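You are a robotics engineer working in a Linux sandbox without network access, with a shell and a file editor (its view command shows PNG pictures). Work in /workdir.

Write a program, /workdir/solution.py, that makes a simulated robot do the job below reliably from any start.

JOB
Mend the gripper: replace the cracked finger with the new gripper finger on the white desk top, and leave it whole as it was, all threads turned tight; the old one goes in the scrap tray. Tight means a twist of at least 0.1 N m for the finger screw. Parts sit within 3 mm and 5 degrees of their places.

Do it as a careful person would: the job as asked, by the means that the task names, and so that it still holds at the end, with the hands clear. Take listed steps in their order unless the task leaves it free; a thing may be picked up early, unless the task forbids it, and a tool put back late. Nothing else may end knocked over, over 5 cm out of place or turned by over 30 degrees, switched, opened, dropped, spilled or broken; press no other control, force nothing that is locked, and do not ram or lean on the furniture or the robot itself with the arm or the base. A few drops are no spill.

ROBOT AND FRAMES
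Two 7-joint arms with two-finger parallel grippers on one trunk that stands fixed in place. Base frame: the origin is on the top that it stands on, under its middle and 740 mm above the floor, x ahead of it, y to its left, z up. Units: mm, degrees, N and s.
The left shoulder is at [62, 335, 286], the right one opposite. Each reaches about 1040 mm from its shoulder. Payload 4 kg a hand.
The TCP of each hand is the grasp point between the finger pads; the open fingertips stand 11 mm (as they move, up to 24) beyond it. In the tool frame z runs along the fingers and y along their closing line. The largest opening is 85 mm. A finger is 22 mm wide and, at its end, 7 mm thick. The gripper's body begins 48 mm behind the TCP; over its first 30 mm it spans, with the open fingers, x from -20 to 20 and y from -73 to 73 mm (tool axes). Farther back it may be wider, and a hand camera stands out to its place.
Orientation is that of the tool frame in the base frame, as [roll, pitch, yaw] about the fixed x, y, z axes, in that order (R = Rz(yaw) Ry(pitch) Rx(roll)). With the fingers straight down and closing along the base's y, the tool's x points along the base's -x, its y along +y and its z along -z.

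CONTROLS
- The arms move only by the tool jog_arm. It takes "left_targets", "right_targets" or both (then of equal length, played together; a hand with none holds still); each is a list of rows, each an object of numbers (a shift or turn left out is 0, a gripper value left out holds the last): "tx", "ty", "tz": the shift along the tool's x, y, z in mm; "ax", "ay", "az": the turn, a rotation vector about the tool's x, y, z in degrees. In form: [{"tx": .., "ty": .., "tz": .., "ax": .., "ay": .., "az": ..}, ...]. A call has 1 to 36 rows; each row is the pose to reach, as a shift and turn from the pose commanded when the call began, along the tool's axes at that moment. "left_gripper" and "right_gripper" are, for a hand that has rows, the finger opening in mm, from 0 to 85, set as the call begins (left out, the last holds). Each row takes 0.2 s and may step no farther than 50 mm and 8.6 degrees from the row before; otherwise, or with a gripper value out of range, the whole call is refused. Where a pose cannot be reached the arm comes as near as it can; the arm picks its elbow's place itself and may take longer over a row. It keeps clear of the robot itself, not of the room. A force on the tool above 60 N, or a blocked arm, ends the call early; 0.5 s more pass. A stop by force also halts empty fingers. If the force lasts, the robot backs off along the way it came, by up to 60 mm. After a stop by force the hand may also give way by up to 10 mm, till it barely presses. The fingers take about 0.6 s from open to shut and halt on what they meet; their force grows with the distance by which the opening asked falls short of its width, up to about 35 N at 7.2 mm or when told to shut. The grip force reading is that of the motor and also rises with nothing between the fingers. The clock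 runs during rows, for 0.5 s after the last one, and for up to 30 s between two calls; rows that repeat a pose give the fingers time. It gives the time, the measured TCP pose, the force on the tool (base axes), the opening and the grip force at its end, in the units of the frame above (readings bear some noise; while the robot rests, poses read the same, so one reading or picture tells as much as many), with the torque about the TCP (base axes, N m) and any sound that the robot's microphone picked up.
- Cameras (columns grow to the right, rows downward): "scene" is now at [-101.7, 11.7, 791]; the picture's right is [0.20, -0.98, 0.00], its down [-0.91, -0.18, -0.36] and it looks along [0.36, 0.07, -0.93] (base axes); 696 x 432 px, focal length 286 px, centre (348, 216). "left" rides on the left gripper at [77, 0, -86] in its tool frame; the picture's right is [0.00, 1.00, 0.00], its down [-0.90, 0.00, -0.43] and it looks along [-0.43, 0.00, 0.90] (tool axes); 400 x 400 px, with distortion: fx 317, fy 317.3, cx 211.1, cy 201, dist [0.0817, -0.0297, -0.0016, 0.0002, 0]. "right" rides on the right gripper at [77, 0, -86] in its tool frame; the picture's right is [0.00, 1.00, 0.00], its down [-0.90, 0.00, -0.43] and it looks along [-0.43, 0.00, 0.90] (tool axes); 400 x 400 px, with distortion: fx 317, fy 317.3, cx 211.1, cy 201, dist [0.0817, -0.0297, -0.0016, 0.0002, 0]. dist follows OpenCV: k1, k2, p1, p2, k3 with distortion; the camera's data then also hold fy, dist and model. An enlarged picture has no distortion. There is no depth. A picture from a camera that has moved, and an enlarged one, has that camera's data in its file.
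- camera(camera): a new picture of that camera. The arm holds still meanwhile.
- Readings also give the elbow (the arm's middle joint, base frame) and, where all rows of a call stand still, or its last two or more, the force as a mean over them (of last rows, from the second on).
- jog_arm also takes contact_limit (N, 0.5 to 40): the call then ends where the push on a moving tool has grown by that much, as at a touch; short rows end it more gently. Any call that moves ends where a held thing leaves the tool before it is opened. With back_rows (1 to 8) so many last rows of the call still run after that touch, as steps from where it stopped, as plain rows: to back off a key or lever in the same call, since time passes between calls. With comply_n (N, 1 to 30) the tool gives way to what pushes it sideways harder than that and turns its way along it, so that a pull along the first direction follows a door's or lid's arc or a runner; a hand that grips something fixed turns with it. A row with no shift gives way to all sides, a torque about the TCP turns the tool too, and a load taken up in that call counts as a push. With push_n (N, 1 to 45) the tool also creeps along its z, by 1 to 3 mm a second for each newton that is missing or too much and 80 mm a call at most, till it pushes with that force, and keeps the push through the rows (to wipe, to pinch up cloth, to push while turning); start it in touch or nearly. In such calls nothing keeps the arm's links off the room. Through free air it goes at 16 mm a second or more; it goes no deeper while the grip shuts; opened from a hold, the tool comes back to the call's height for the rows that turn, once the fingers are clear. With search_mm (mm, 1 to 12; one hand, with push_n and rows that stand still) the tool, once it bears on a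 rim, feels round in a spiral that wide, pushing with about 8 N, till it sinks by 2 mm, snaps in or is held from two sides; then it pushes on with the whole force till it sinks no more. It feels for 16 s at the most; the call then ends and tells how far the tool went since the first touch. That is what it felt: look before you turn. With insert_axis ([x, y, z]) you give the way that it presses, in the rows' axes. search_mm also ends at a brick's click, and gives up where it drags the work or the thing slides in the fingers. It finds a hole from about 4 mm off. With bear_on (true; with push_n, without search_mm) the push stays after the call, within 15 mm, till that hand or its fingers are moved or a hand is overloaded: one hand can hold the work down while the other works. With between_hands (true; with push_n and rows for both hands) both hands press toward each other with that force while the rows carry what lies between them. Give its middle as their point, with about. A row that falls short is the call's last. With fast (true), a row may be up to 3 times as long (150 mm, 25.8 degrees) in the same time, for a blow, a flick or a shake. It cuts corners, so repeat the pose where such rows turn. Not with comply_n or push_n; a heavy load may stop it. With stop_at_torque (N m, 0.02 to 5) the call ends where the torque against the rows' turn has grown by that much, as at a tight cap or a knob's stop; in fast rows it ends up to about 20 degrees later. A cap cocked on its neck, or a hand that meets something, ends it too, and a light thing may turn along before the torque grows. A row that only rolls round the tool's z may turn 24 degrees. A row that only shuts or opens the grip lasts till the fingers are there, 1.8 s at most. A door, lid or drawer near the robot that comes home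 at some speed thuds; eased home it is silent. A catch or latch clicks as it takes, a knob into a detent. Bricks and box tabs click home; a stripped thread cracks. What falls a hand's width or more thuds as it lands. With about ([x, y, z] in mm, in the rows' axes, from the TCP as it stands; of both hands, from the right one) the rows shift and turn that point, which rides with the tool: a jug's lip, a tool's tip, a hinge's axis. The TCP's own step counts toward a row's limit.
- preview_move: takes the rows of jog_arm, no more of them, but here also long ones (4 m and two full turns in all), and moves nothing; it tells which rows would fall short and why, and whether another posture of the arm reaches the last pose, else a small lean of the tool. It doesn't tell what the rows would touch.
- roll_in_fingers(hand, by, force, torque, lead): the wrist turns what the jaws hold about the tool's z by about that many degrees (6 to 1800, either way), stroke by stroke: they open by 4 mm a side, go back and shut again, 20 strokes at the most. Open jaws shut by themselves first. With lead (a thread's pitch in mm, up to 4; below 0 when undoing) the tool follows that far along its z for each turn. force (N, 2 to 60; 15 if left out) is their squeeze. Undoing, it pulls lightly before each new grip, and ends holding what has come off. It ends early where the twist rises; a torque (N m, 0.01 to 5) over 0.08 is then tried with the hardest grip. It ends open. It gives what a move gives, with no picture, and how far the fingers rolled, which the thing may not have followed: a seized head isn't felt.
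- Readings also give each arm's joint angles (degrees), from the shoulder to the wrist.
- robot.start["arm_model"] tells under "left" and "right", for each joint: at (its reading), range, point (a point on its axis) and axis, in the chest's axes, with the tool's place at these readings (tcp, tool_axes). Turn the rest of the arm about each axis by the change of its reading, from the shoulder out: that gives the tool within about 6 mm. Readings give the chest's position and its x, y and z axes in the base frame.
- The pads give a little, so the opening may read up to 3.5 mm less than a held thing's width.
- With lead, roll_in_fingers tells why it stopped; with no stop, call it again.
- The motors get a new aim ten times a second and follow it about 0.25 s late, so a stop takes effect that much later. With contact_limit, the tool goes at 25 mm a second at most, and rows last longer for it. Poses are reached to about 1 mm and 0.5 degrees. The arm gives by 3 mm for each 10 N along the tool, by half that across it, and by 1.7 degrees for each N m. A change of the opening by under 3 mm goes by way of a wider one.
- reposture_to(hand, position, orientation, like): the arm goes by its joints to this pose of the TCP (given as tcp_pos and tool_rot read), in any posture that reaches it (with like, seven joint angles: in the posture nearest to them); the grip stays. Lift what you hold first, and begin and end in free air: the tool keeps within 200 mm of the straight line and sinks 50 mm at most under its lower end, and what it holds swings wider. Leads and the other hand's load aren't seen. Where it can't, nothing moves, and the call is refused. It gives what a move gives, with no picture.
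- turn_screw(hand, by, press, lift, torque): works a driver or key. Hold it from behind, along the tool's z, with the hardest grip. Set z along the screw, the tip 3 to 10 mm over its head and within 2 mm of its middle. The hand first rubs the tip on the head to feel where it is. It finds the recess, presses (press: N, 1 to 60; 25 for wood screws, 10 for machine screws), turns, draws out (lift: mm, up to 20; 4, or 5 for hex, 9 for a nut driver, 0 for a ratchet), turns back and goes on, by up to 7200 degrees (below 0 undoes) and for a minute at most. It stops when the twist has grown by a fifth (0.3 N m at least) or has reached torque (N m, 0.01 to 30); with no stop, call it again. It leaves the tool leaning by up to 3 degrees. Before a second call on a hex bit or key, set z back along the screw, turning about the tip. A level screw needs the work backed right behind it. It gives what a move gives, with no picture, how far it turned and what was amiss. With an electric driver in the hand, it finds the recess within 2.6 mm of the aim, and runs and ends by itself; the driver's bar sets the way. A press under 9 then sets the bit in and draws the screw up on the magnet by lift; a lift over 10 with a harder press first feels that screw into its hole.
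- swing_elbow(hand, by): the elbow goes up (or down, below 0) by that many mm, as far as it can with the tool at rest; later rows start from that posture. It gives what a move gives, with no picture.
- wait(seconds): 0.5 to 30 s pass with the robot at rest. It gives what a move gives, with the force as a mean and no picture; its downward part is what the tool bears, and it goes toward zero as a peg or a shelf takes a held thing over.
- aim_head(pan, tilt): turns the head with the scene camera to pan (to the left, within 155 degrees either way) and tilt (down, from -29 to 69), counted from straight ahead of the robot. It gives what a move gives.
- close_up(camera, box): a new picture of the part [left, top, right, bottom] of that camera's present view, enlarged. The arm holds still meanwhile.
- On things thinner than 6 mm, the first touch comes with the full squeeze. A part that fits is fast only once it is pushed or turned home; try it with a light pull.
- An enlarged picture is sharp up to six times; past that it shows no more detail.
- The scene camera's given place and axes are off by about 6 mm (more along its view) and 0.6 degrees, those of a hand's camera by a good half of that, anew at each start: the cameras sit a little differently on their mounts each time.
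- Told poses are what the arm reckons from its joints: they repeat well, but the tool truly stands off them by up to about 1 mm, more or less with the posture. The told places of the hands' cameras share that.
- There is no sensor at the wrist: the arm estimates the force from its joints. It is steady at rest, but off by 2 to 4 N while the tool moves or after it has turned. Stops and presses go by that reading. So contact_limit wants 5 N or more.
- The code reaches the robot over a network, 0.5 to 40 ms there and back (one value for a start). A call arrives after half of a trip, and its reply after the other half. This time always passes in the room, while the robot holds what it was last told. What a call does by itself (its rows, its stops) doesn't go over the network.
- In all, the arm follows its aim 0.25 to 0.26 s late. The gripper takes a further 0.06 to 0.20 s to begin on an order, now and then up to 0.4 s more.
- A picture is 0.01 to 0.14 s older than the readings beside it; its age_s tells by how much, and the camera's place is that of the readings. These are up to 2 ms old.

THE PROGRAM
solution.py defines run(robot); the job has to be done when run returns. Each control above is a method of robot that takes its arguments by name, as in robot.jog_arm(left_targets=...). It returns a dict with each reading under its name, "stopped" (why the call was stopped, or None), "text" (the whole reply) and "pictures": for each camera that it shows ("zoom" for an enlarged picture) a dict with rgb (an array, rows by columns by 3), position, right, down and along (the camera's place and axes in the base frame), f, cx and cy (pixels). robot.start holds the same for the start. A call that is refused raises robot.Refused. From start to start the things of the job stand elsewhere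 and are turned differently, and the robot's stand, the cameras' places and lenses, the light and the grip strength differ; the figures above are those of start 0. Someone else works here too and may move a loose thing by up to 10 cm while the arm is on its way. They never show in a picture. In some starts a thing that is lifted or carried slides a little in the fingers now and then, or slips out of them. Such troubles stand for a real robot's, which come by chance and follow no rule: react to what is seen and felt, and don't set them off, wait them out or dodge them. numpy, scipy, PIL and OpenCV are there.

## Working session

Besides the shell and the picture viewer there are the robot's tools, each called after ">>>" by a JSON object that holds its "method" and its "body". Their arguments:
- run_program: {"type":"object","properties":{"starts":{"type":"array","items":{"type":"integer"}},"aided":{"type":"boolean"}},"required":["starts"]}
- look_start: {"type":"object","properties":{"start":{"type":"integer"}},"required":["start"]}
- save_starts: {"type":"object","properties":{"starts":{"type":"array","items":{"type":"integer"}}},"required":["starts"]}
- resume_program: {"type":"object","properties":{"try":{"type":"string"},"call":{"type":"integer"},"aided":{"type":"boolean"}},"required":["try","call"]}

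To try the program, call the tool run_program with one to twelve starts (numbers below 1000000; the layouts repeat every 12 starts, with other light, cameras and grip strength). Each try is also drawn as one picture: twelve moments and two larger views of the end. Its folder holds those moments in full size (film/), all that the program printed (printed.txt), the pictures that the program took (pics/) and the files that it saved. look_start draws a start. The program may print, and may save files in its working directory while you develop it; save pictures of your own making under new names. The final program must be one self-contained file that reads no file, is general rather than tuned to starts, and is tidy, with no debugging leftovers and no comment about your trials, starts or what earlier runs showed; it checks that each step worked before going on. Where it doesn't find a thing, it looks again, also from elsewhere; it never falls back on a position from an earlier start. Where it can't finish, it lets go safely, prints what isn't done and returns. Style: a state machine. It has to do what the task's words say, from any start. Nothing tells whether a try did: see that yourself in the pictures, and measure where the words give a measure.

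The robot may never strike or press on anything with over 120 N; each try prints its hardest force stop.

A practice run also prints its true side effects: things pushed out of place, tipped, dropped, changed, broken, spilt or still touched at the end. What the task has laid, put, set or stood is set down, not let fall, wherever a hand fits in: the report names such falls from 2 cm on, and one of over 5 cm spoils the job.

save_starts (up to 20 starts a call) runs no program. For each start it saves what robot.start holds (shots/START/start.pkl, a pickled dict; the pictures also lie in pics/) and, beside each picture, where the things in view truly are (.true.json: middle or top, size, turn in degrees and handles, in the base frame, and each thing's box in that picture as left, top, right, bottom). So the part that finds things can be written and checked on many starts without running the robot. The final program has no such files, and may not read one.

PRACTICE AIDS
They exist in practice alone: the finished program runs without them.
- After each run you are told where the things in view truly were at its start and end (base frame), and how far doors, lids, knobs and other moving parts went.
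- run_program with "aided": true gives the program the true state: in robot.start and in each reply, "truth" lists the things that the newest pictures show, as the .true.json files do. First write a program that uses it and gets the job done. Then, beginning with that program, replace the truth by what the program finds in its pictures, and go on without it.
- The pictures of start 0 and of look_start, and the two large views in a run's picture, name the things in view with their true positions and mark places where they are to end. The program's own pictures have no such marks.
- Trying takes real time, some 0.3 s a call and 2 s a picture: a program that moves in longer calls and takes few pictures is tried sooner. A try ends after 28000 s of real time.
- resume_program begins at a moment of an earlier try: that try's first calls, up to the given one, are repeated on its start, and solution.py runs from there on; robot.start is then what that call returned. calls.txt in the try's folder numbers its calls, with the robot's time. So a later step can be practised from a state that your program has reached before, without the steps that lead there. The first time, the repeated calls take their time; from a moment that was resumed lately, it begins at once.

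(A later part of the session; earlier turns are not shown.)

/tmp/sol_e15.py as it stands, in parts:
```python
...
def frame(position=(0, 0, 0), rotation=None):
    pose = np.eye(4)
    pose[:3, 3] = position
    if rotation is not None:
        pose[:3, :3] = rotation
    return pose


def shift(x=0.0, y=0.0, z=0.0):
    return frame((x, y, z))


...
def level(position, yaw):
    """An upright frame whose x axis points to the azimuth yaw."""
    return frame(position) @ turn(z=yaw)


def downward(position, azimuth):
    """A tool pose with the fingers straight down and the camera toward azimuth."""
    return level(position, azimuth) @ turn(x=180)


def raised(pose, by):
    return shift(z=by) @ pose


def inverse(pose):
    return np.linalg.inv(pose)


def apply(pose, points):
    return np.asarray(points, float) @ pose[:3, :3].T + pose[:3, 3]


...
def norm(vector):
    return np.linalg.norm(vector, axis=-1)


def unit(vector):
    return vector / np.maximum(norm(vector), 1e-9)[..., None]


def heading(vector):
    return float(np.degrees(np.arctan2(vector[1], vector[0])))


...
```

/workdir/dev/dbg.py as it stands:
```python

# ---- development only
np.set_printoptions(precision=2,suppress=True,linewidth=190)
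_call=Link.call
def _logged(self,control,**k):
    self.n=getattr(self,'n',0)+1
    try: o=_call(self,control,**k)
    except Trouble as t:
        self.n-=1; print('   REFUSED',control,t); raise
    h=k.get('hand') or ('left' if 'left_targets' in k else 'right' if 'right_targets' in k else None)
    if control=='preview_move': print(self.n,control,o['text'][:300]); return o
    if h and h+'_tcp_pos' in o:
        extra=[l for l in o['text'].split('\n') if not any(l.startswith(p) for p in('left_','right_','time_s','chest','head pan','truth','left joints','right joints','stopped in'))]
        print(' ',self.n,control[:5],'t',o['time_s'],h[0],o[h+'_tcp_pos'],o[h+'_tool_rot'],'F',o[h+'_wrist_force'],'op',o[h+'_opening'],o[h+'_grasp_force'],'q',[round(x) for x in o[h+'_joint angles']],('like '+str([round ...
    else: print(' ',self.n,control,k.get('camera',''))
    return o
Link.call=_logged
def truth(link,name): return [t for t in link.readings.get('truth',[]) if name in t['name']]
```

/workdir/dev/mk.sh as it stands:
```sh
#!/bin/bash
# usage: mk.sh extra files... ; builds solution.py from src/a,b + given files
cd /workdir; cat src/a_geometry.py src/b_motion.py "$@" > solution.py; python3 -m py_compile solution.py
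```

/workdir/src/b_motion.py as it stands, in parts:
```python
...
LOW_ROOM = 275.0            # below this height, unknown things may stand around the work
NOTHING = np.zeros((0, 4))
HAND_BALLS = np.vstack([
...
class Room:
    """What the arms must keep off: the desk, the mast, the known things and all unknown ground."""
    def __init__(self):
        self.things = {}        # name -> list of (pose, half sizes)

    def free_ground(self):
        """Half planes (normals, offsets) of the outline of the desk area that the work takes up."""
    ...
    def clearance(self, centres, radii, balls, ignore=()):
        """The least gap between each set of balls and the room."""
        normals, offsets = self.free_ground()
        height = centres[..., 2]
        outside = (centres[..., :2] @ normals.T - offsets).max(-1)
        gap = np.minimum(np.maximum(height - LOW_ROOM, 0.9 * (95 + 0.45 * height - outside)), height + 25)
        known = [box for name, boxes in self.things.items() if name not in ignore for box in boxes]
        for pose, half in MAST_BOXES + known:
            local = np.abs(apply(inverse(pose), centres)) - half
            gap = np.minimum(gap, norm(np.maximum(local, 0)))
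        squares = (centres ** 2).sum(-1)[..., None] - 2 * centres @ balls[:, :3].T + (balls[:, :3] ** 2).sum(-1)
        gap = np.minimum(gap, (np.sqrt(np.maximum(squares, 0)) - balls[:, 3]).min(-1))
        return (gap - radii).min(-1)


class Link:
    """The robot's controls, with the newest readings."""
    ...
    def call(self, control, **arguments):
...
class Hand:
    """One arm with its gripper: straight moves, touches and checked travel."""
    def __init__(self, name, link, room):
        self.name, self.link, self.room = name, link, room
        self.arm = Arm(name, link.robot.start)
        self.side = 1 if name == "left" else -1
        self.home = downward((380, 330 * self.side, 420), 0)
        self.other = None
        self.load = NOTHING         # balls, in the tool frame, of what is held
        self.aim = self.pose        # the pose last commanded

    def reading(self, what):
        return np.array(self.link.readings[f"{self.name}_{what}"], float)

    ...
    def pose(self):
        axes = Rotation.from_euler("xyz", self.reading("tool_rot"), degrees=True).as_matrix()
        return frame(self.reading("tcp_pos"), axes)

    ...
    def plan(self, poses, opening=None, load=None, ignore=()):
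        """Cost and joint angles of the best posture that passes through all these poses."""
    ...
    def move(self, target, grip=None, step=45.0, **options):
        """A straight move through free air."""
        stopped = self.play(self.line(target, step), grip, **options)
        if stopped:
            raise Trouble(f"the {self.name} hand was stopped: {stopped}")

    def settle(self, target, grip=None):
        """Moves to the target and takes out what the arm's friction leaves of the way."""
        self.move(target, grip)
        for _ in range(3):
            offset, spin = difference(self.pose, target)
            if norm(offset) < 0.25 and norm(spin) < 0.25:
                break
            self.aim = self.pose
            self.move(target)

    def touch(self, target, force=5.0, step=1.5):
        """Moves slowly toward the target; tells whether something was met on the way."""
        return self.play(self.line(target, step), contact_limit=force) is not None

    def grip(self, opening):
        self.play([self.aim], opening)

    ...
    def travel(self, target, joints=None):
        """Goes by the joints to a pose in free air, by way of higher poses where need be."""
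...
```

```bash
cd /workdir; cat dev/lib.py; cat dev/e17.py; cat dev/e19.py; ls runs; python3 - <<'E'
import json
print(open('shots/1/pics/000_scene.true.json').read()[:3000])
E
ls shots/1 shots/1/pics
```

```text
import numpy as np, cv2, json
from scipy.spatial.transform import Rotation as Rot
np.set_printoptions(precision=2,suppress=True,linewidth=170)
def rpy2R(r): return Rot.from_euler('xyz',r,degrees=True).as_matrix()
def R2rpy(R): return Rot.from_matrix(R).as_euler('xyz',degrees=True)
def rv(v): return Rot.from_rotvec(np.asarray(v,float),degrees=True).as_matrix()
def Rz(a): return rv([0,0,a])
def down(camaz,tilt=0.0):
    """tool down; camera (tool +x) toward azimuth camaz; tilt about tool y"""
    return Rz(camaz)@np.diag([1.,-1,-1])@rv([0,tilt,0])
class B:
    def __init__(s,robot):
        s.r=robot; s.last=dict(robot.start); s.n=0
    def call(s,name,quiet=False,**k):
        o=getattr(s.r,name)(**k); s.n+=1
        s.last.update(o); s.o=o
        if not quiet: s.show(name,k.get('hand') or ('left' if 'left_targets' in k else 'right' if 'right_targets' in k else None))
        return o
    def show(s,name,h):
        o=s.o
        if h is None or h+'_tcp_pos' not in o: print(s.n,name); return
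        extra=[l for l in o['text'].split('\n') if not any(l.startswith(p) for p in('left_','right_','time_s','chest','head pan','truth','left joints','right joints','stopped in'))]
        print(s.n,name,'t',o['time_s'],h[0],o[h+'_tcp_pos'],o[h+'_tool_rot'],'F',o[h+'_wrist_force'],'T',o[h+'_wrist_torque'],'op',o[h+'_opening'],o[h+'_grasp_force'],'q',[round(x) for x in o[h+'_joint angles']],'STOP' if o['stopped'] else '',(o['stopped'] or '')[:110],extra or '')
    def pose(s,h): return np.array(s.last[h+'_tcp_pos'],float),rpy2R(s.last[h+'_tool_rot'])
    def rows(s,h,p,R,step=45,astep=8):
        p0,R0=s.pose(h)
        d=R0.T@(np.asarray(p,float)-p0); w=Rot.from_matrix(R0.T@R).as_rotvec(degrees=True)
        n=max(1,int(np.ceil(max(np.linalg.norm(d)/step,np.linalg.norm(w)/astep))))
        return [dict(zip(('tx','ty','tz','ax','ay','az'),map(float,np.r_[d,w]*k/n))) for k in range(1,n+1)]
    def move(s,h,p,R=None,grip=None,step=45,astep=8,quiet=False,**k):
        if R is None: R=s.pose(h)[1]
        if grip is not None: k[h+'_gripper']=grip
        while True:
            rows=s.rows(h,p,R,step,astep)
            o=s.call('jog_arm',quiet=quiet,**{h+'_targets':rows[:36]},**k)
            if len(rows)<=36 or o['stopped']: return o
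    def go(s,h,p,R=None,grip=None,**k):
        if R is None: R=s.pose(h)[1]
        s.move(h,p,R,grip,quiet=True,**k); return s.move(h,p,R)
    def rel(s,h,rows,grip=None,**k):
        if grip is not None: k[h+'_gripper']=grip
        return s.call('jog_arm',**{h+'_targets':rows},**k)
    def grip(s,h,g): return s.rel(h,[{'tz':0}],g)
    def zoom(s,cam,box):
        o=s.call('close_up',camera=cam,box=[int(round(x)) for x in box]); return o['pictures']['zoom']
    def pic(s,cam):
        o=s.call('camera',camera=cam); return o['pictures'][cam]
    def handcam(s,h):
        p,R=s.pose(h)
        return dict(position=p+R@[77,0,-86],right=R@[0,1,0],down=R@[-.9026,0,-.4305],along=R@[-.4305,0,.9026],f=317.,cx=211.1,cy=201.)
    def zoom_at(s,cam,P,half):
        c=s.last['pictures_scene'] if cam=='scene' else s.handcam(cam)
        u,v=proj(c,P); d=(np.asarray(P)-c['position'])@c['along']; r=half*c['f']/d
        W,H=(696,432) if cam=='scene' else (400,400)
        return s.zoom(cam,[max(0,u-r*W/H),max(0,v-r),min(W,u+r*W/H),min(H,v+r)])
    def truth(s,pat=''):
        for t in s.o.get('truth',[]):
            if pat in t['name']: print('    ',t['name'],t.get('centre',t.get('top')),t.get('size'),'yaw',t['yaw'],'tilt',t.get('tilt'),{k:v for k,v in t.items() if k not in('name','centre','top','size','yaw','tilt','box')})
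def proj(c,P):
    d=np.asarray(P,float)-c['position']; z=d@c['along']
    return np.array([c['cx']+c['f']*(d@c['right'])/z,c['cy']+c['f']*(d@c['down'])/z]).T
def ray(c,u,v):
    return np.array(c['along'])+(u-c['cx'])/c['f']*np.array(c['right'])+(v-c['cy'])/c['f']*np.array(c['down'])
def hit(c,u,v,z):
    d=ray(c,u,v); p=np.array(c['position']); return p+d*(z-p[2])/d[2]
def lookat(P,campos):
    """tool pose whose camera stands at campos, looks at P, picture's right horizontal"""
    a=np.asarray(P,float)-campos; a/=np.linalg.norm(a)
    r=-np.cross(a,[0,0,1]); r/=np.linalg.norm(r); d=np.cross(a,r)
    C=np.array([[0,1,0],[-.9026,0,-.4305],[-.4305,0,.9026]]).T
    R=np.c_[r,d,a]@C.T
    return np.asarray(campos)-R@[77,0,-86],R
class Kin:
    def __init__(s,start,h):
        m=start['arm_model'][h]; c=np.array(start['chest position'])
        s.at=np.array(m['at']); s.lim=np.array(m['range']); s.pt=np.array(m['point'])+c
        s.ax=np.array(m['axis']); s.ax/=np.linalg.norm(s.ax,axis=1)[:,None]
        s.p=np.array(m['tcp'])+c; s.R=np.array(m['tool_axes']).T
        s.K=[np.array([[0,-a[2],a[1]],[a[2],0,-a[0]],[-a[1],a[0],0]]) for a in s.ax]
    def fk(s,q):
        R=np.eye(3); t=np.zeros(3); P=[];A=[]
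        for i in range(7):
            P.append(R@s.pt[i]+t); A.append(R@s.ax[i])
            a=np.radians(q[i]-s.at[i]); Ri=np.eye(3)+np.sin(a)*s.K[i]+(1-np.cos(a))*s.K[i]@s.K[i]
            t=t+R@(s.pt[i]-Ri@s.pt[i]); R=R@Ri
        return R@s.p+t,R@s.R,np.array(P),np.array(A)
    def ik(s,p,R,q,it=60,margin=3):
        q=np.array(q,float)
        for _ in range(it):
            pc,Rc,P,A=s.fk(q)
            e=np.r_[(p-pc)/300,Rot.from_matrix(R@Rc.T).as_rotvec()]
            if np.linalg.norm(e)<1e-3: return q
            J=np.r_[np.cross(A,pc-P).T/300,A.T]
            dq=np.degrees(J.T@np.linalg.solve(J@J.T+1e-3*np.eye(6),e))
            q=np.clip(q+dq*min(1,25/np.abs(dq).max()),s.lim[:,0]+margin,s.lim[:,1]-margin)
        return None
    def sols(s,p,R,n=30,seed=0):
        g=np.random.default_rng(seed); out=[]
        for _ in range(n):
            q=s.ik(np.asarray(p,float),R,g.uniform(s.lim[:,0],s.lim[:,1])*.8)
            if q is not None: out.append(q)
        return out
class H:
    """hand with tracked commanded pose"""
    def __init__(s,b,h): s.b=b; s.h=h; s.sync()
    def sync(s): s.cp,s.cR=s.b.pose(s.h)
    def pose(s): return s.b.pose(s.h)
    def get(s,k): return np.array(s.b.last[s.h+'_'+k])
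    def play(s,poses,grip=None,quiet=True,**k):
        rows=[dict(zip(('tx','ty','tz','ax','ay','az'),map(float,np.r_[s.cR.T@(p-s.cp),Rot.from_matrix(s.cR.T@R).as_rotvec(degrees=True)]))) for p,R in poses]
        if grip is not None: k[s.h+'_gripper']=grip
        o=s.b.call('jog_arm',quiet=quiet,**{s.h+'_targets':rows},**k)
        if o['stopped'] or 'push_n' in k: s.sync()
        else: s.cp,s.cR=np.array(poses[-1][0],float),poses[-1][1]
        return o
    def line(s,p,R=None,step=45,astep=8):
        R=s.cR if R is None else R; p=np.asarray(p,float)
        w=Rot.from_matrix(s.cR.T@R).as_rotvec(degrees=True)
        n=max(1,int(np.ceil(max(np.linalg.norm(p-s.cp)/step,np.linalg.norm(w)/astep))))
        return [(s.cp+(p-s.cp)*k/n,s.cR@rv(w*k/n)) for k in range(1,n+1)]
    def to(s,p,R=None,grip=None,step=45,astep=8,quiet=True,**k):
        L=s.line(p,R,step,astep)
        while L:
            o=s.play(L[:36],grip,quiet,**k); L=L[36:]
            if o['stopped']: break
        return o
def sc(b,y,x=None):
    return [(t['centre'],t['yaw'],t['tilt']) for t in b.o.get('truth',[]) if 'finger screw' in t['name'] and abs(t['centre'][1]-y)<8 and (x is None or abs(t['centre'][0]-x)<8)]
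def posture(k,p,R,seeds=None):
    """elbow-up joint angles for a pose; returns (cost,q) or None"""
    p=np.asarray(p,float); best=None
    w=p-310*R[:,2]; az=np.degrees(np.arctan2(w[1]-k.pt[0][1],w[0]-k.pt[0][0]))*k.ax[0][2]
    mid=k.lim.mean(1); half=(k.lim[:,1]-k.lim[:,0])/2
    for q in seeds or [[az,20,0,95,0,65,a] for a in(-100,0,100)]:
        q=np.array(q,float)
        for it in range(70):
            pc,Rc,P,A=k.fk(q)
            e=np.r_[(p-pc)/300,Rot.from_matrix(R@Rc.T).as_rotvec()]
            J=np.r_[np.cross(A,pc-P).T/300,A.T]
            Ji=J.T@np.linalg.inv(J@J.T+1e-3*np.eye(6))
            x=(q-mid)/half; g=-20*x**15; g[2]-=.3*q[2]
            dq=np.degrees(Ji@e)+(g-Ji@(J@g))*(it<55)
            q=np.clip(q+dq*min(1,25/np.abs(dq).max()),k.lim[:,0]+2,k.lim[:,1]-2)
        if np.linalg.norm(e)<3e-3:
            c=(((q-mid)/half)**8).sum()+(q[2]/90)**2
            if best is None or c<best[0]: best=(c,q)
    return best
def repo(h,k,p,R,quiet=False):
    c,q=posture(k,p,R)
    h.b.call('reposture_to',quiet=quiet,hand=h.h,position=list(map(float,p)),orientation=list(map(float,R2rpy(R))),like=list(map(float,q))); h.sync()
def tr(b,name,start=None):
    return [t for t in (start or b.o)['truth'] if t['name']==name and 'centre' in t]

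def run(robot):
    link,room,L,R=resumed(robot)
    B=L if L.pose[2,3]<350 else R
    tip=np.array([-8.3,-0.2,155.6]); S=(110,89); az=90
    def over(h,a): return downward((S[0],S[1],h),az+a)@frame(-tip)
    def look(): 
        link.call('close_up',camera=B.name,box=[175,130,235,190]); link.call('camera',camera=B.name); print('   tip',apply(B.pose,tip),round(heading(B.pose[:3,0])),B.reading('wrist_force'),B.reading('wrist_torque'),[(t['centre'],t['yaw'],t['tilt']) for t in truth(link,'finger screw')+truth(link,'driver') if t['centre'][1]>80])
    B.move(over(93,0)); B.move(over(89,-50)); look()
    B.touch(over(78,-50)); look(); z=apply(B.pose,tip)[2]
    B.move(over(80,-50)); look()
    for a in range(-35,71,15):
        B.play([over(80,a-8),over(80,a)]); look()
    B.move(over(89,70)); look()

def run(robot):
    link,room,L,R=resumed(robot)
    B=L if L.pose[2,3]<350 else R
    tip=np.array([-8.0,-0.2,155.6]); S=(110,89); az=90
    def over(h,a): return downward((S[0],S[1],h),az+a)@frame(-tip)
    def look(n=6): 
        T=[]
        for i in range(n): link.call('wait',seconds=0.5); T.append(B.reading('wrist_torque')[2])
        link.call('camera',camera=B.name); print('   tip',apply(B.pose,tip),round(heading(B.pose[:3,0]),1),B.reading('wrist_force'),'T %.2f %.2f'%(np.mean(T),np.std(T)),B.opening,[t['yaw'] for t in truth(link,'finger screw') if t['centre'][1]>80])
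    B.move(over(93,0)); B.move(over(89,25)); look(); B.move(over(80,25)); look()
    for a in range(20,-75,-5):
        B.move(over(80,a)); look()
002_start1
003_start1
004_start1
005_start11
006_start11
007_start11
008_start11
009_start11
010_start11
011_start11
012_start11
013_start11
014_start11
015_start11
016_start11
017_start11
018_start11
019_start11
020_start12
020_start16
020_start2
020_start3
020_start7
020_start9
021_start14
021_start16
021_start2
021_start3
022_start11
023_start11
024_start11
024_start2
024_start3
024_start9
025_start11
025_start2
025_start3
025_start9
026_start11
026_start2
026_start3
026_start9
027_start11
027_start2
027_start4
027_start8
028_start11
029_start11
030_start11
031_start11
032_start11
033_start11
034_start11
{"time_s": 0.0, "things": [{"name": "gripper finger", "centre": [44.0, 112.0, 35.0], "size": [64.0, 24.0, 70.0], "yaw": -66.0, "tilt": 0, "foot_top_z": [0.0, 70.0], "box": [286, 245, 320, 265]}, {"name": "gripper finger", "centre": [190.0, 29.0, 109.0], "size": [64.0, 24.0, 70.0], "yaw": 90.0, "tilt": 0, "foot_top_z": [74.0, 144.0], "box": [331, 170, 362, 193]}, {"name": "cracked finger", "centre": [190.0, -69.0, 109.0], "size": [64.0, 24.0, 70.0], "yaw": -90.0, "tilt": 0, "foot_top_z": [74.0, 144.0], "box": [375, 171, 405, 196]}, {"name": "scrap tray", "top": [213.0, 232.0, 4.0], "size": [132.0, 102.0], "yaw": -92.0}, {"name": "leaflet", "centre": [464.0, -40.0, 133.0], "size": [420.0, 193.0, 265.0], "yaw": -83.0, "tilt": 0, "foot_top_z": [0.0, 265.0], "box": [283, 0, 492, 139]}, {"name": "scrap tray", "centre": [213.0, 232.0, 14.0], "size": [140.0, 110.0, 28.0], "yaw": -92.0, "tilt": 0, "foot_top_z": [0.0, 28.0], "box": [228, 157, 295, 207]}, {"name": "cross screwdriver", "centre": [209.0, -229.0, 15.0], "size": [204.0, 34.0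, 31.0], "yaw": -33.0, "tilt": 0, "foot_top_z": [0.0, 31.0], "handles": [[161.0, -199.0, 15.0]], "box": [427, 167, 475, 232]}, {"name": "screw holder", "centre": [91.0, -64.0, 7.0], "size": [80.0, 44.0, 13.0], "yaw": -70.0, "tilt": 0, "foot_top_z": [0.0, 13.0], "box": [366, 226, 402, 254]}]}
shots/1:
pics
start.pkl

shots/1/pics:
000_left.json
000_left.png
000_left.true.json
000_right.json
000_right.png
000_right.true.json
000_scene.json
000_scene.png
000_scene.true.json
```

View /workdir/start0/pics/000_scene.png

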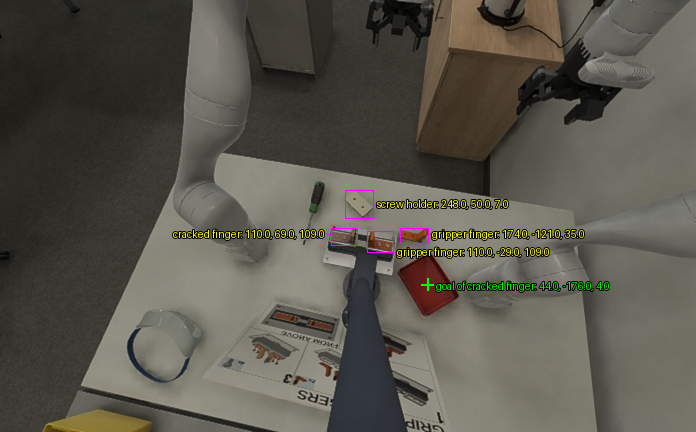

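```bash
cd /workdir; df -h . | tail -1; ls runs/025_start9 runs/025_start9/pics runs/026_start9/pics; cat runs/025_start9/calls.txt | cut -c1-200 | tail -8; tail -8 runs/025_start9/printed.txt | cut -c1-330; cat runs/026_start9/pics/*zoom.json | head -40
```

```text
/dev/vda        252G  1.7G   80G   3% /
runs/025_start9:
calls.txt
film
film.png
pics
printed.txt
solution.py

runs/025_start9/pics:
000_left.json
000_left.png
000_right.json
000_right.png
000_scene.json
000_scene.png
007_scene.json
007_scene.png
009_right.json
009_right.png

runs/026_start9/pics:
000_left.json
000_left.png
000_right.json
000_right.png
000_scene.json
000_scene.png
017_left.json
017_left.png
018_scene.json
018_scene.png
025_left.json
025_left.png
026_right.json
026_right.png
027_scene.json
027_scene.png
033_left.json
033_left.png
034_zoom.json
034_zoom.png
5 18.7 s camera
6 21.1 s reposture_to
7 21.1 s camera
8 23.4 s reposture_to
9 24.7 s jog_arm
10 25.4 s jog_arm
11 27.0 s jog_arm
12 28.9 s jog_arm
  File "solution.py", line 436, in run
    A.move(raised(P,220))
    ~~~~~~^^^^^^^^^^^^^^^
  File "solution.py", line 306, in move
    raise Trouble(f"the {self.name} hand was stopped: {stopped}")
<run_path>.Trouble: the right hand was stopped: stopped in row 5 (right hand): the held thing left the tool; the commanded pose is now the measured one
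{"position": [228.6, -155.1, 367.0], "right": [-0.8634, -0.5045, 0.0033], "down": [-0.4539, 0.7795, 0.4315], "along": [-0.2203, 0.371, -0.9021], "f": 1270.6, "cx": 204.4, "cy": 362.7, "age_s": 0.025}
```

```bash
cd /workdir; ls pics | head -50; ls runs/003_start1/pics runs/004_start1/pics; python3 - <<'E'
import pickle
for s in range(12):
    d=pickle.load(open(f'shots/{s}/start.pkl','rb'))
    print(s,d['left_tcp_pos'],d['right_tcp_pos'],d['head pan, tilt'],d['pictures']['scene']['position'],d['pictures']['scene']['f'],d['pictures']['left']['f'])
print(d.keys()); print({k:v for k,v in d['pictures']['left'].items() if k!='rgb'}); print(d['text'][:3000])
E
```

```text
all0.png
all1.png
m.png
runs/003_start1/pics:
000_left.json
000_left.png
000_right.json
000_right.png
000_scene.json
000_scene.png
001_zoom.json
001_zoom.png
002_zoom.json
002_zoom.png
003_zoom.json
003_zoom.png
004_zoom.json
004_zoom.png
005_zoom.json
005_zoom.png
006_zoom.json
006_zoom.png
007_zoom.json
007_zoom.png

runs/004_start1/pics:
000_left.json
000_left.png
000_right.json
000_right.png
000_scene.json
000_scene.png
005_right.json
005_right.png
006_zoom.json
006_zoom.png
010_right.json
010_right.png
011_zoom.json
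011_zoom.png
0 [543.3, 21.6, 318.4] [351.3, -295.1, 355.3] [11.3, 68.8] [-101.7   11.7  791. ] 285.6 317.0
1 [391.2, 241.4, 327.0] [372.8, -49.7, 344.8] [4.0, 71.7] [-106.2    3.7  791.7] 346.0 317.0
2 [459.6, -17.6, 360.6] [377.8, -496.9, 366.1] [-33.5, 66.7] [-109.3  -33.6  796.6] 315.7 317.0
3 [451.8, -85.6, 295.9] [386.7, -493.4, 361.4] [-2.3, 65.4] [-97.4  -2.5 798.1] 266.0 317.0
4 [543.4, 5.6, 284.8] [445.5, -311.2, 287.1] [10.1, 68.8] [-102.9   10.1  794.5] 314.0 317.0
5 [430.6, 332.3, 332.9] [367.1, -83.5, 357.4] [6.3, 68.8] [-102.3    6.4  794.5] 265.9 317.0
6 [541.5, 47.4, 289.5] [478.4, -356.0, 283.2] [-21.6, 68.8] [-106.1  -21.3  794.5] 310.5 317.0
7 [364.4, 92.5, 370.4] [430.4, -162.4, 308.6] [-2.5, 71.6] [-106.1   -2.3  791.7] 268.3 317.0
8 [469.8, 272.1, 297.0] [427.7, -168.3, 283.4] [22.5, 67.5] [-104.8   22.9  795.8] 259.8 317.0
9 [462.3, 285.9, 277.0] [453.4, -76.2, 377.5] [-0.6, 68.8] [-1.019e+02 -5.000e-01  7.945e+02] 264.6 317.0
10 [538.9, 72.0, 283.6] [347.2, -301.8, 375.7] [-5.7, 68.8] [-102.3   -5.8  794.5] 302.6 317.0
11 [360.1, 108.3, 373.4] [473.5, -389.2, 284.5] [0.8, 71.7] [-1.061e+02  7.000e-01  7.917e+02] 285.2 317.0
dict_keys(['stopped', 'text', 'time_s', 'left_tcp_pos', 'left_tool_rot', 'left_wrist_force', 'left_wrist_torque', 'left_opening', 'left_grasp_force', 'left_joint angles', 'left_elbow', 'right_tcp_pos', 'right_tool_rot', 'right_wrist_force', 'right_wrist_torque', 'right_opening', 'right_grasp_force', 'right_joint angles', 'right_elbow', 'chest position', 'chest axes', 'head pan, tilt', 'pictures', 'arm_model'])
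{'position': array([283.1, 107.6, 459.9]), 'right': array([1.2e-03, 1.0e+00, 3.0e-04]), 'down': array([ 0.9034, -0.0011,  0.4288]), 'along': array([ 4.288e-01, -2.000e-04, -9.034e-01]), 'f': 317.0, 'cx': 211.1, 'cy': 201.0, 'fy': 317.3, 'dist': array([ 0.0817, -0.0297, -0.0016,  0.0002,  0.    ]), 'model': 'radial', 'age_s': 0.033}
time_s: 0.0
left_tcp_pos: [360.1, 108.3, 373.4]
left_tool_rot: [180.0, 0.0, 180.0]
left_wrist_force: [0.0, 0.0, 0.0]
left_wrist_torque: [0.0, 0.0, 0.0]
left_opening: 85.3
left_grasp_force: 0.0
left_joint angles: [17.3, 9.4, -23.0, 84.7, 3.7, 86.6, 139.8]
left_elbow: [125.1, 315.9, 701.0]
right_tcp_pos: [473.5, -389.2, 284.5]
right_tool_rot: [180.0, 0.0, -180.0]
right_wrist_force: [0.0, 0.0, 0.0]
right_wrist_torque: [0.0, 0.0, 0.0]
right_opening: 85.3
right_grasp_force: 0.1
right_joint angles: [34.6, 23.5, 62.2, 92.9, -21.3, 76.5, -149.3]
right_elbow: [208.0, -238.9, 669.1]
chest position: [0.2, 0.1, 285.8]
chest axes: [[1.0, 0.0004, 0.0], [-0.0004, 1.0, 0.0], [0.0, 0.0, 1.0]]
head pan, tilt: [0.8, 71.7]
```

```bash
cd /workdir; python3 - <<'E'
import re
p='src/b_motion.py'; s=open(p).read()
a=s.index('    def settle('); b=s.index('    def touch(')
s=s[:a]+s[b:]
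s=s.replace("self.home = downward((380, 330 * self.side, 420), 0)","self.home = downward((380, 290 * self.side, 420), 0)")
s=s.replace('''        self.things = {}        # name -> list of (pose, half sizes)
''','''        self.things = {}        # name -> list of (pose, half sizes)
        self.sides = np.array([-SHOULDER_ROOM, SHOULDER_ROOM])      # beyond these, a wall may stand
''')
s=s.replace('''        known = [box for''','''        gap = np.minimum(gap, np.minimum(centres[..., 1] - self.sides[0], self.sides[1] - centres[..., 1]))
        known = [box for''')
s=s.replace('''NOTHING = np.zeros''','''SHOULDER_ROOM = 405.0       # the robot itself takes up this much to each side
NOTHING = np.zeros''')
open(p,'w').write(s)
E
cat > dev/rec.py <<'E'

# ---- recording of pictures with the truth (development only)
import pickle
_rec=[]
_call2=Link.call
def _recorded(self,control,**k):
    o=_call2(self,control,**k)
    if control in('close_up','camera'):
        key='zoom' if control=='close_up' else k['camera']; p=dict(o['pictures'][key])
        p['png']=cv2.imencode('.png',p.pop('rgb')[...,::-1])[1].tobytes()
        p.update(tag=getattr(self,'tag',''),camera=k['camera'],control=control,truth=o.get('truth'),n=getattr(self,'n',0),
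                 readings={a:b for a,b in self.readings.items() if a.startswith(('left_','right_','time'))})
        with open('rec.pkl','ab') as f: pickle.dump(p,f)
    return o
Link.call=_recorded
E
cat > dev/e20.py <<'E'

LAY={(174,-121):((190,220,170),(248,50,54),(44,-176)),(44,112):((209,-229,-33),(91,-64,-70),(213,232)),(116,-109):((189,-438,-2),(82,-191,-54),(246,14)),
(309,-158):((110,-446,-23),(76,-143,-81),(211,25)),(113,12):((261,-330,-7),(13,-127,-108),(238,148)),(79,186):((239,-158,26),(45,-160,0),(242,201)),
(126,57):((226,-271,-25),(50,-170,0),(253,94)),(83,78):((110,-230,0),(10,-130,0),(208,186)),(530,-202):((408,358,-173),(564,54,64),(370,-132)),
(98,194):((210,-186,-13),(91,98,-104),(243,173)),(193,-88):((233,220,-148),(266,-21,93),(30,-180)),(222,-95):((226,225,161),(244,67,103),(53,-170))}
MOUNT=frame((77,0,-86),np.array([[0,1,0],[-.9026,0,-.4305],[-.4305,0,.9026]]).T)
def zoom_at(h,P,half):
    l=apply(inverse(h.pose@MOUNT),P); c=np.array([211.1,201])+317*l[:2]/l[2]; r=min(317*half/l[2],200); c=np.clip(c,r,400-r)
    return h.link.call('close_up',camera=h.name,box=[int(round(v)) for v in np.r_[c-r,c+r]])
def setup(robot):
    link=Link(robot); room=Room(); L=Hand('left',link,room); R=Hand('right',link,room); L.other=R; R.other=L
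    for h in (L,R): h.move(raised(h.aim,max(0,420-h.aim[2,3])))
    for h in sorted((L,R),key=lambda h:-abs(h.pose[1,3])): h.travel(h.home)
    return link,room,L,R
def true_room(link,room,T):
    C=[t for t in T if t['name']=='cracked finger' and 'centre' in t][0]
    F=level(C['centre'][:2]+[0],C['yaw'])
    room.things['gripper']=[(F@shift(-49,0,41),(100,28,41)),(F@shift(-49,0,5),(115,58,5)),(F@shift(-24,0,110),(9,13,34)),(F@shift(-74,0,110),(9,13,34))]
    y=apply(F,(-49,0,0))[1]; room.sides=np.array([min(y-620,-405),max(y+620,405)])
    N=[t for t in T if t['name']=='gripper finger' and t['centre'][2]<50][0]
    d,hd,tr=LAY[min(LAY,key=lambda k:norm(np.subtract(k,N['centre'][:2])))]
    W=dict(driver=level((*d[:2],15),d[2]),holder=level((*hd[:2],7),hd[2]),tray=level((*tr,14),90),new=level(N['centre'],N['yaw']))
    for t in T:
        for key,name in(('driver','driver'),('holder','screw holder'),('tray','scrap tray')):
            if name in t['name'] and 'centre' in t: W[key]=level(t['centre'],t['yaw'])
    for k,half in dict(driver=(102,16,16),holder=(40,22,7),tray=(70,55,14),new=(32,12,35)).items(): room.things[k]=[(W[k],half)]
    return F,W
def use(h):
    if norm(h.other.aim[:3,3]-h.other.home[:3,3])>5: h.other.travel(h.other.home)
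def look_at(hands,P,height,azs=range(0,360,30)):
    o=[]
    for h in hands:
        for az in azs:
            T=downward(np.add(P,(0,0,height)),az); c,q=h.plan([T],ignore=['other arm']); o.append((c+norm(T[:2,3]-h.aim[:2,3])/300,h,T,q[0]))
    c,h,T,q=min(o,key=lambda o:o[0]); print('look',c,h.name,heading(T[:3,0]))
    use(h); h.travel(T,q); return h
def run(robot):
    link,room,L,R=setup(robot)
    link.call('aim_head',pan=0,tilt=69); link.tag='scene'; link.call('camera',camera='scene'); T=list(link.readings['truth'])+list(robot.start['truth'])
    link.call('close_up',camera='scene',box=[0,0,696,432])
    for x,y in itertools.product((120,348),(60,201)): link.call('close_up',camera='scene',box=[x,y,x+228,y+141]); T=list(link.readings['truth'])+T
    F,W=true_room(link,room,T); out=heading(F[:3,0]); S=apply(F,(9,0,86))
    for key,z in(('driver',15),('holder',13),('tray',10)):
        try:
            P=np.r_[W[key][:2,3],z]; link.tag=key; h=look_at((L,R),P,330); zoom_at(h,P,400)
            h=look_at((h,),P,190 if key!='holder' else 160); zoom_at(h,P,400); zoom_at(h,P,60)
        except Trouble as t: print('TROUBLE',key,t)
    for h in (L,R):
        link.tag='mount'; done=0
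        for a,z in((-90,200),(-45,250),(0,200),(45,250),(90,200)):
            P=downward((*S[:2],z),out+a); c,q=h.plan([P],ignore=['other arm']); print('calib',h.name,a,c)
            if np.isfinite(c):
                try:
                    use(h); h.travel(P,q[0]); zoom_at(h,S,28)
                    if not done: zoom_at(h,S,400)
                    done=1
                except Trouble as t: print('TROUBLE',t)
    N=W['new']; o=[]
    for h in (L,R):
        for az in (0,180):
            G=N@downward((-24,0,67-35+8),az); c,q=h.plan([raised(G,150),G],opening=50,ignore=['other arm','new']); o.append((c+az/90,h,G,q)); print('grasp',h.name,az,c)
    c,h,G,q=min(o,key=lambda o:o[0]); use(h); link.tag='new'; h.travel(raised(G,150),q[0])
    def now():
        t=[t for t in link.readings['truth'] if t['name']=='gripper finger' and 'centre' in t]
        t=min(t,key=lambda t:norm(np.subtract(t['centre'],apply(N,(0,0,0))))); return t
    zoom_at(h,N[:3,3],400); t=now(); print('NEW',t); g=inverse(N)@G; N=level(t['centre'],t['yaw']); G=N@g
    h.move(raised(G,60),grip=50); zoom_at(h,N[:3,3],50); t=now(); N=level(t['centre'],t['yaw']); G=N@g
    for i in range(8):
        h.move(G); h.grip(0); link.tag='held'
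        try:
            h.move(raised(G,150)); back=shift(*unit(h.home[:3,3]-raised(G,150)[:3,3])*120)@raised(G,150); h.move(back); h.move(raised(G,150)); h.move(raised(G,20))
            zoom_at(h,N[:3,3]+(0,0,20),50); t=now(); print('HELD',i,t['centre'],t['yaw'],t['tilt'],h.opening,h.reading('grasp_force'))
            h.touch(raised(G,-3),step=3); h.grip(50); h.move(raised(G,60))
        except Trouble as e:
            print('SLIP',i,e,h.pose[:3,3]-G[:3,3]); link.tag='slip'; h.move(raised(G,200),grip=50)
        zoom_at(h,N[:3,3],400 if link.tag=='slip' else 50); t=now(); print('DOWN',t['centre'],t['yaw'],t['tilt'])
        if t['tilt']>5: break
        N=level(t['centre'],t['yaw']); G=N@g; h.move(raised(G,60))
E
dev/mk.sh dev/dbg.py dev/rec.py dev/e20.py
```

```text
(no output)
```

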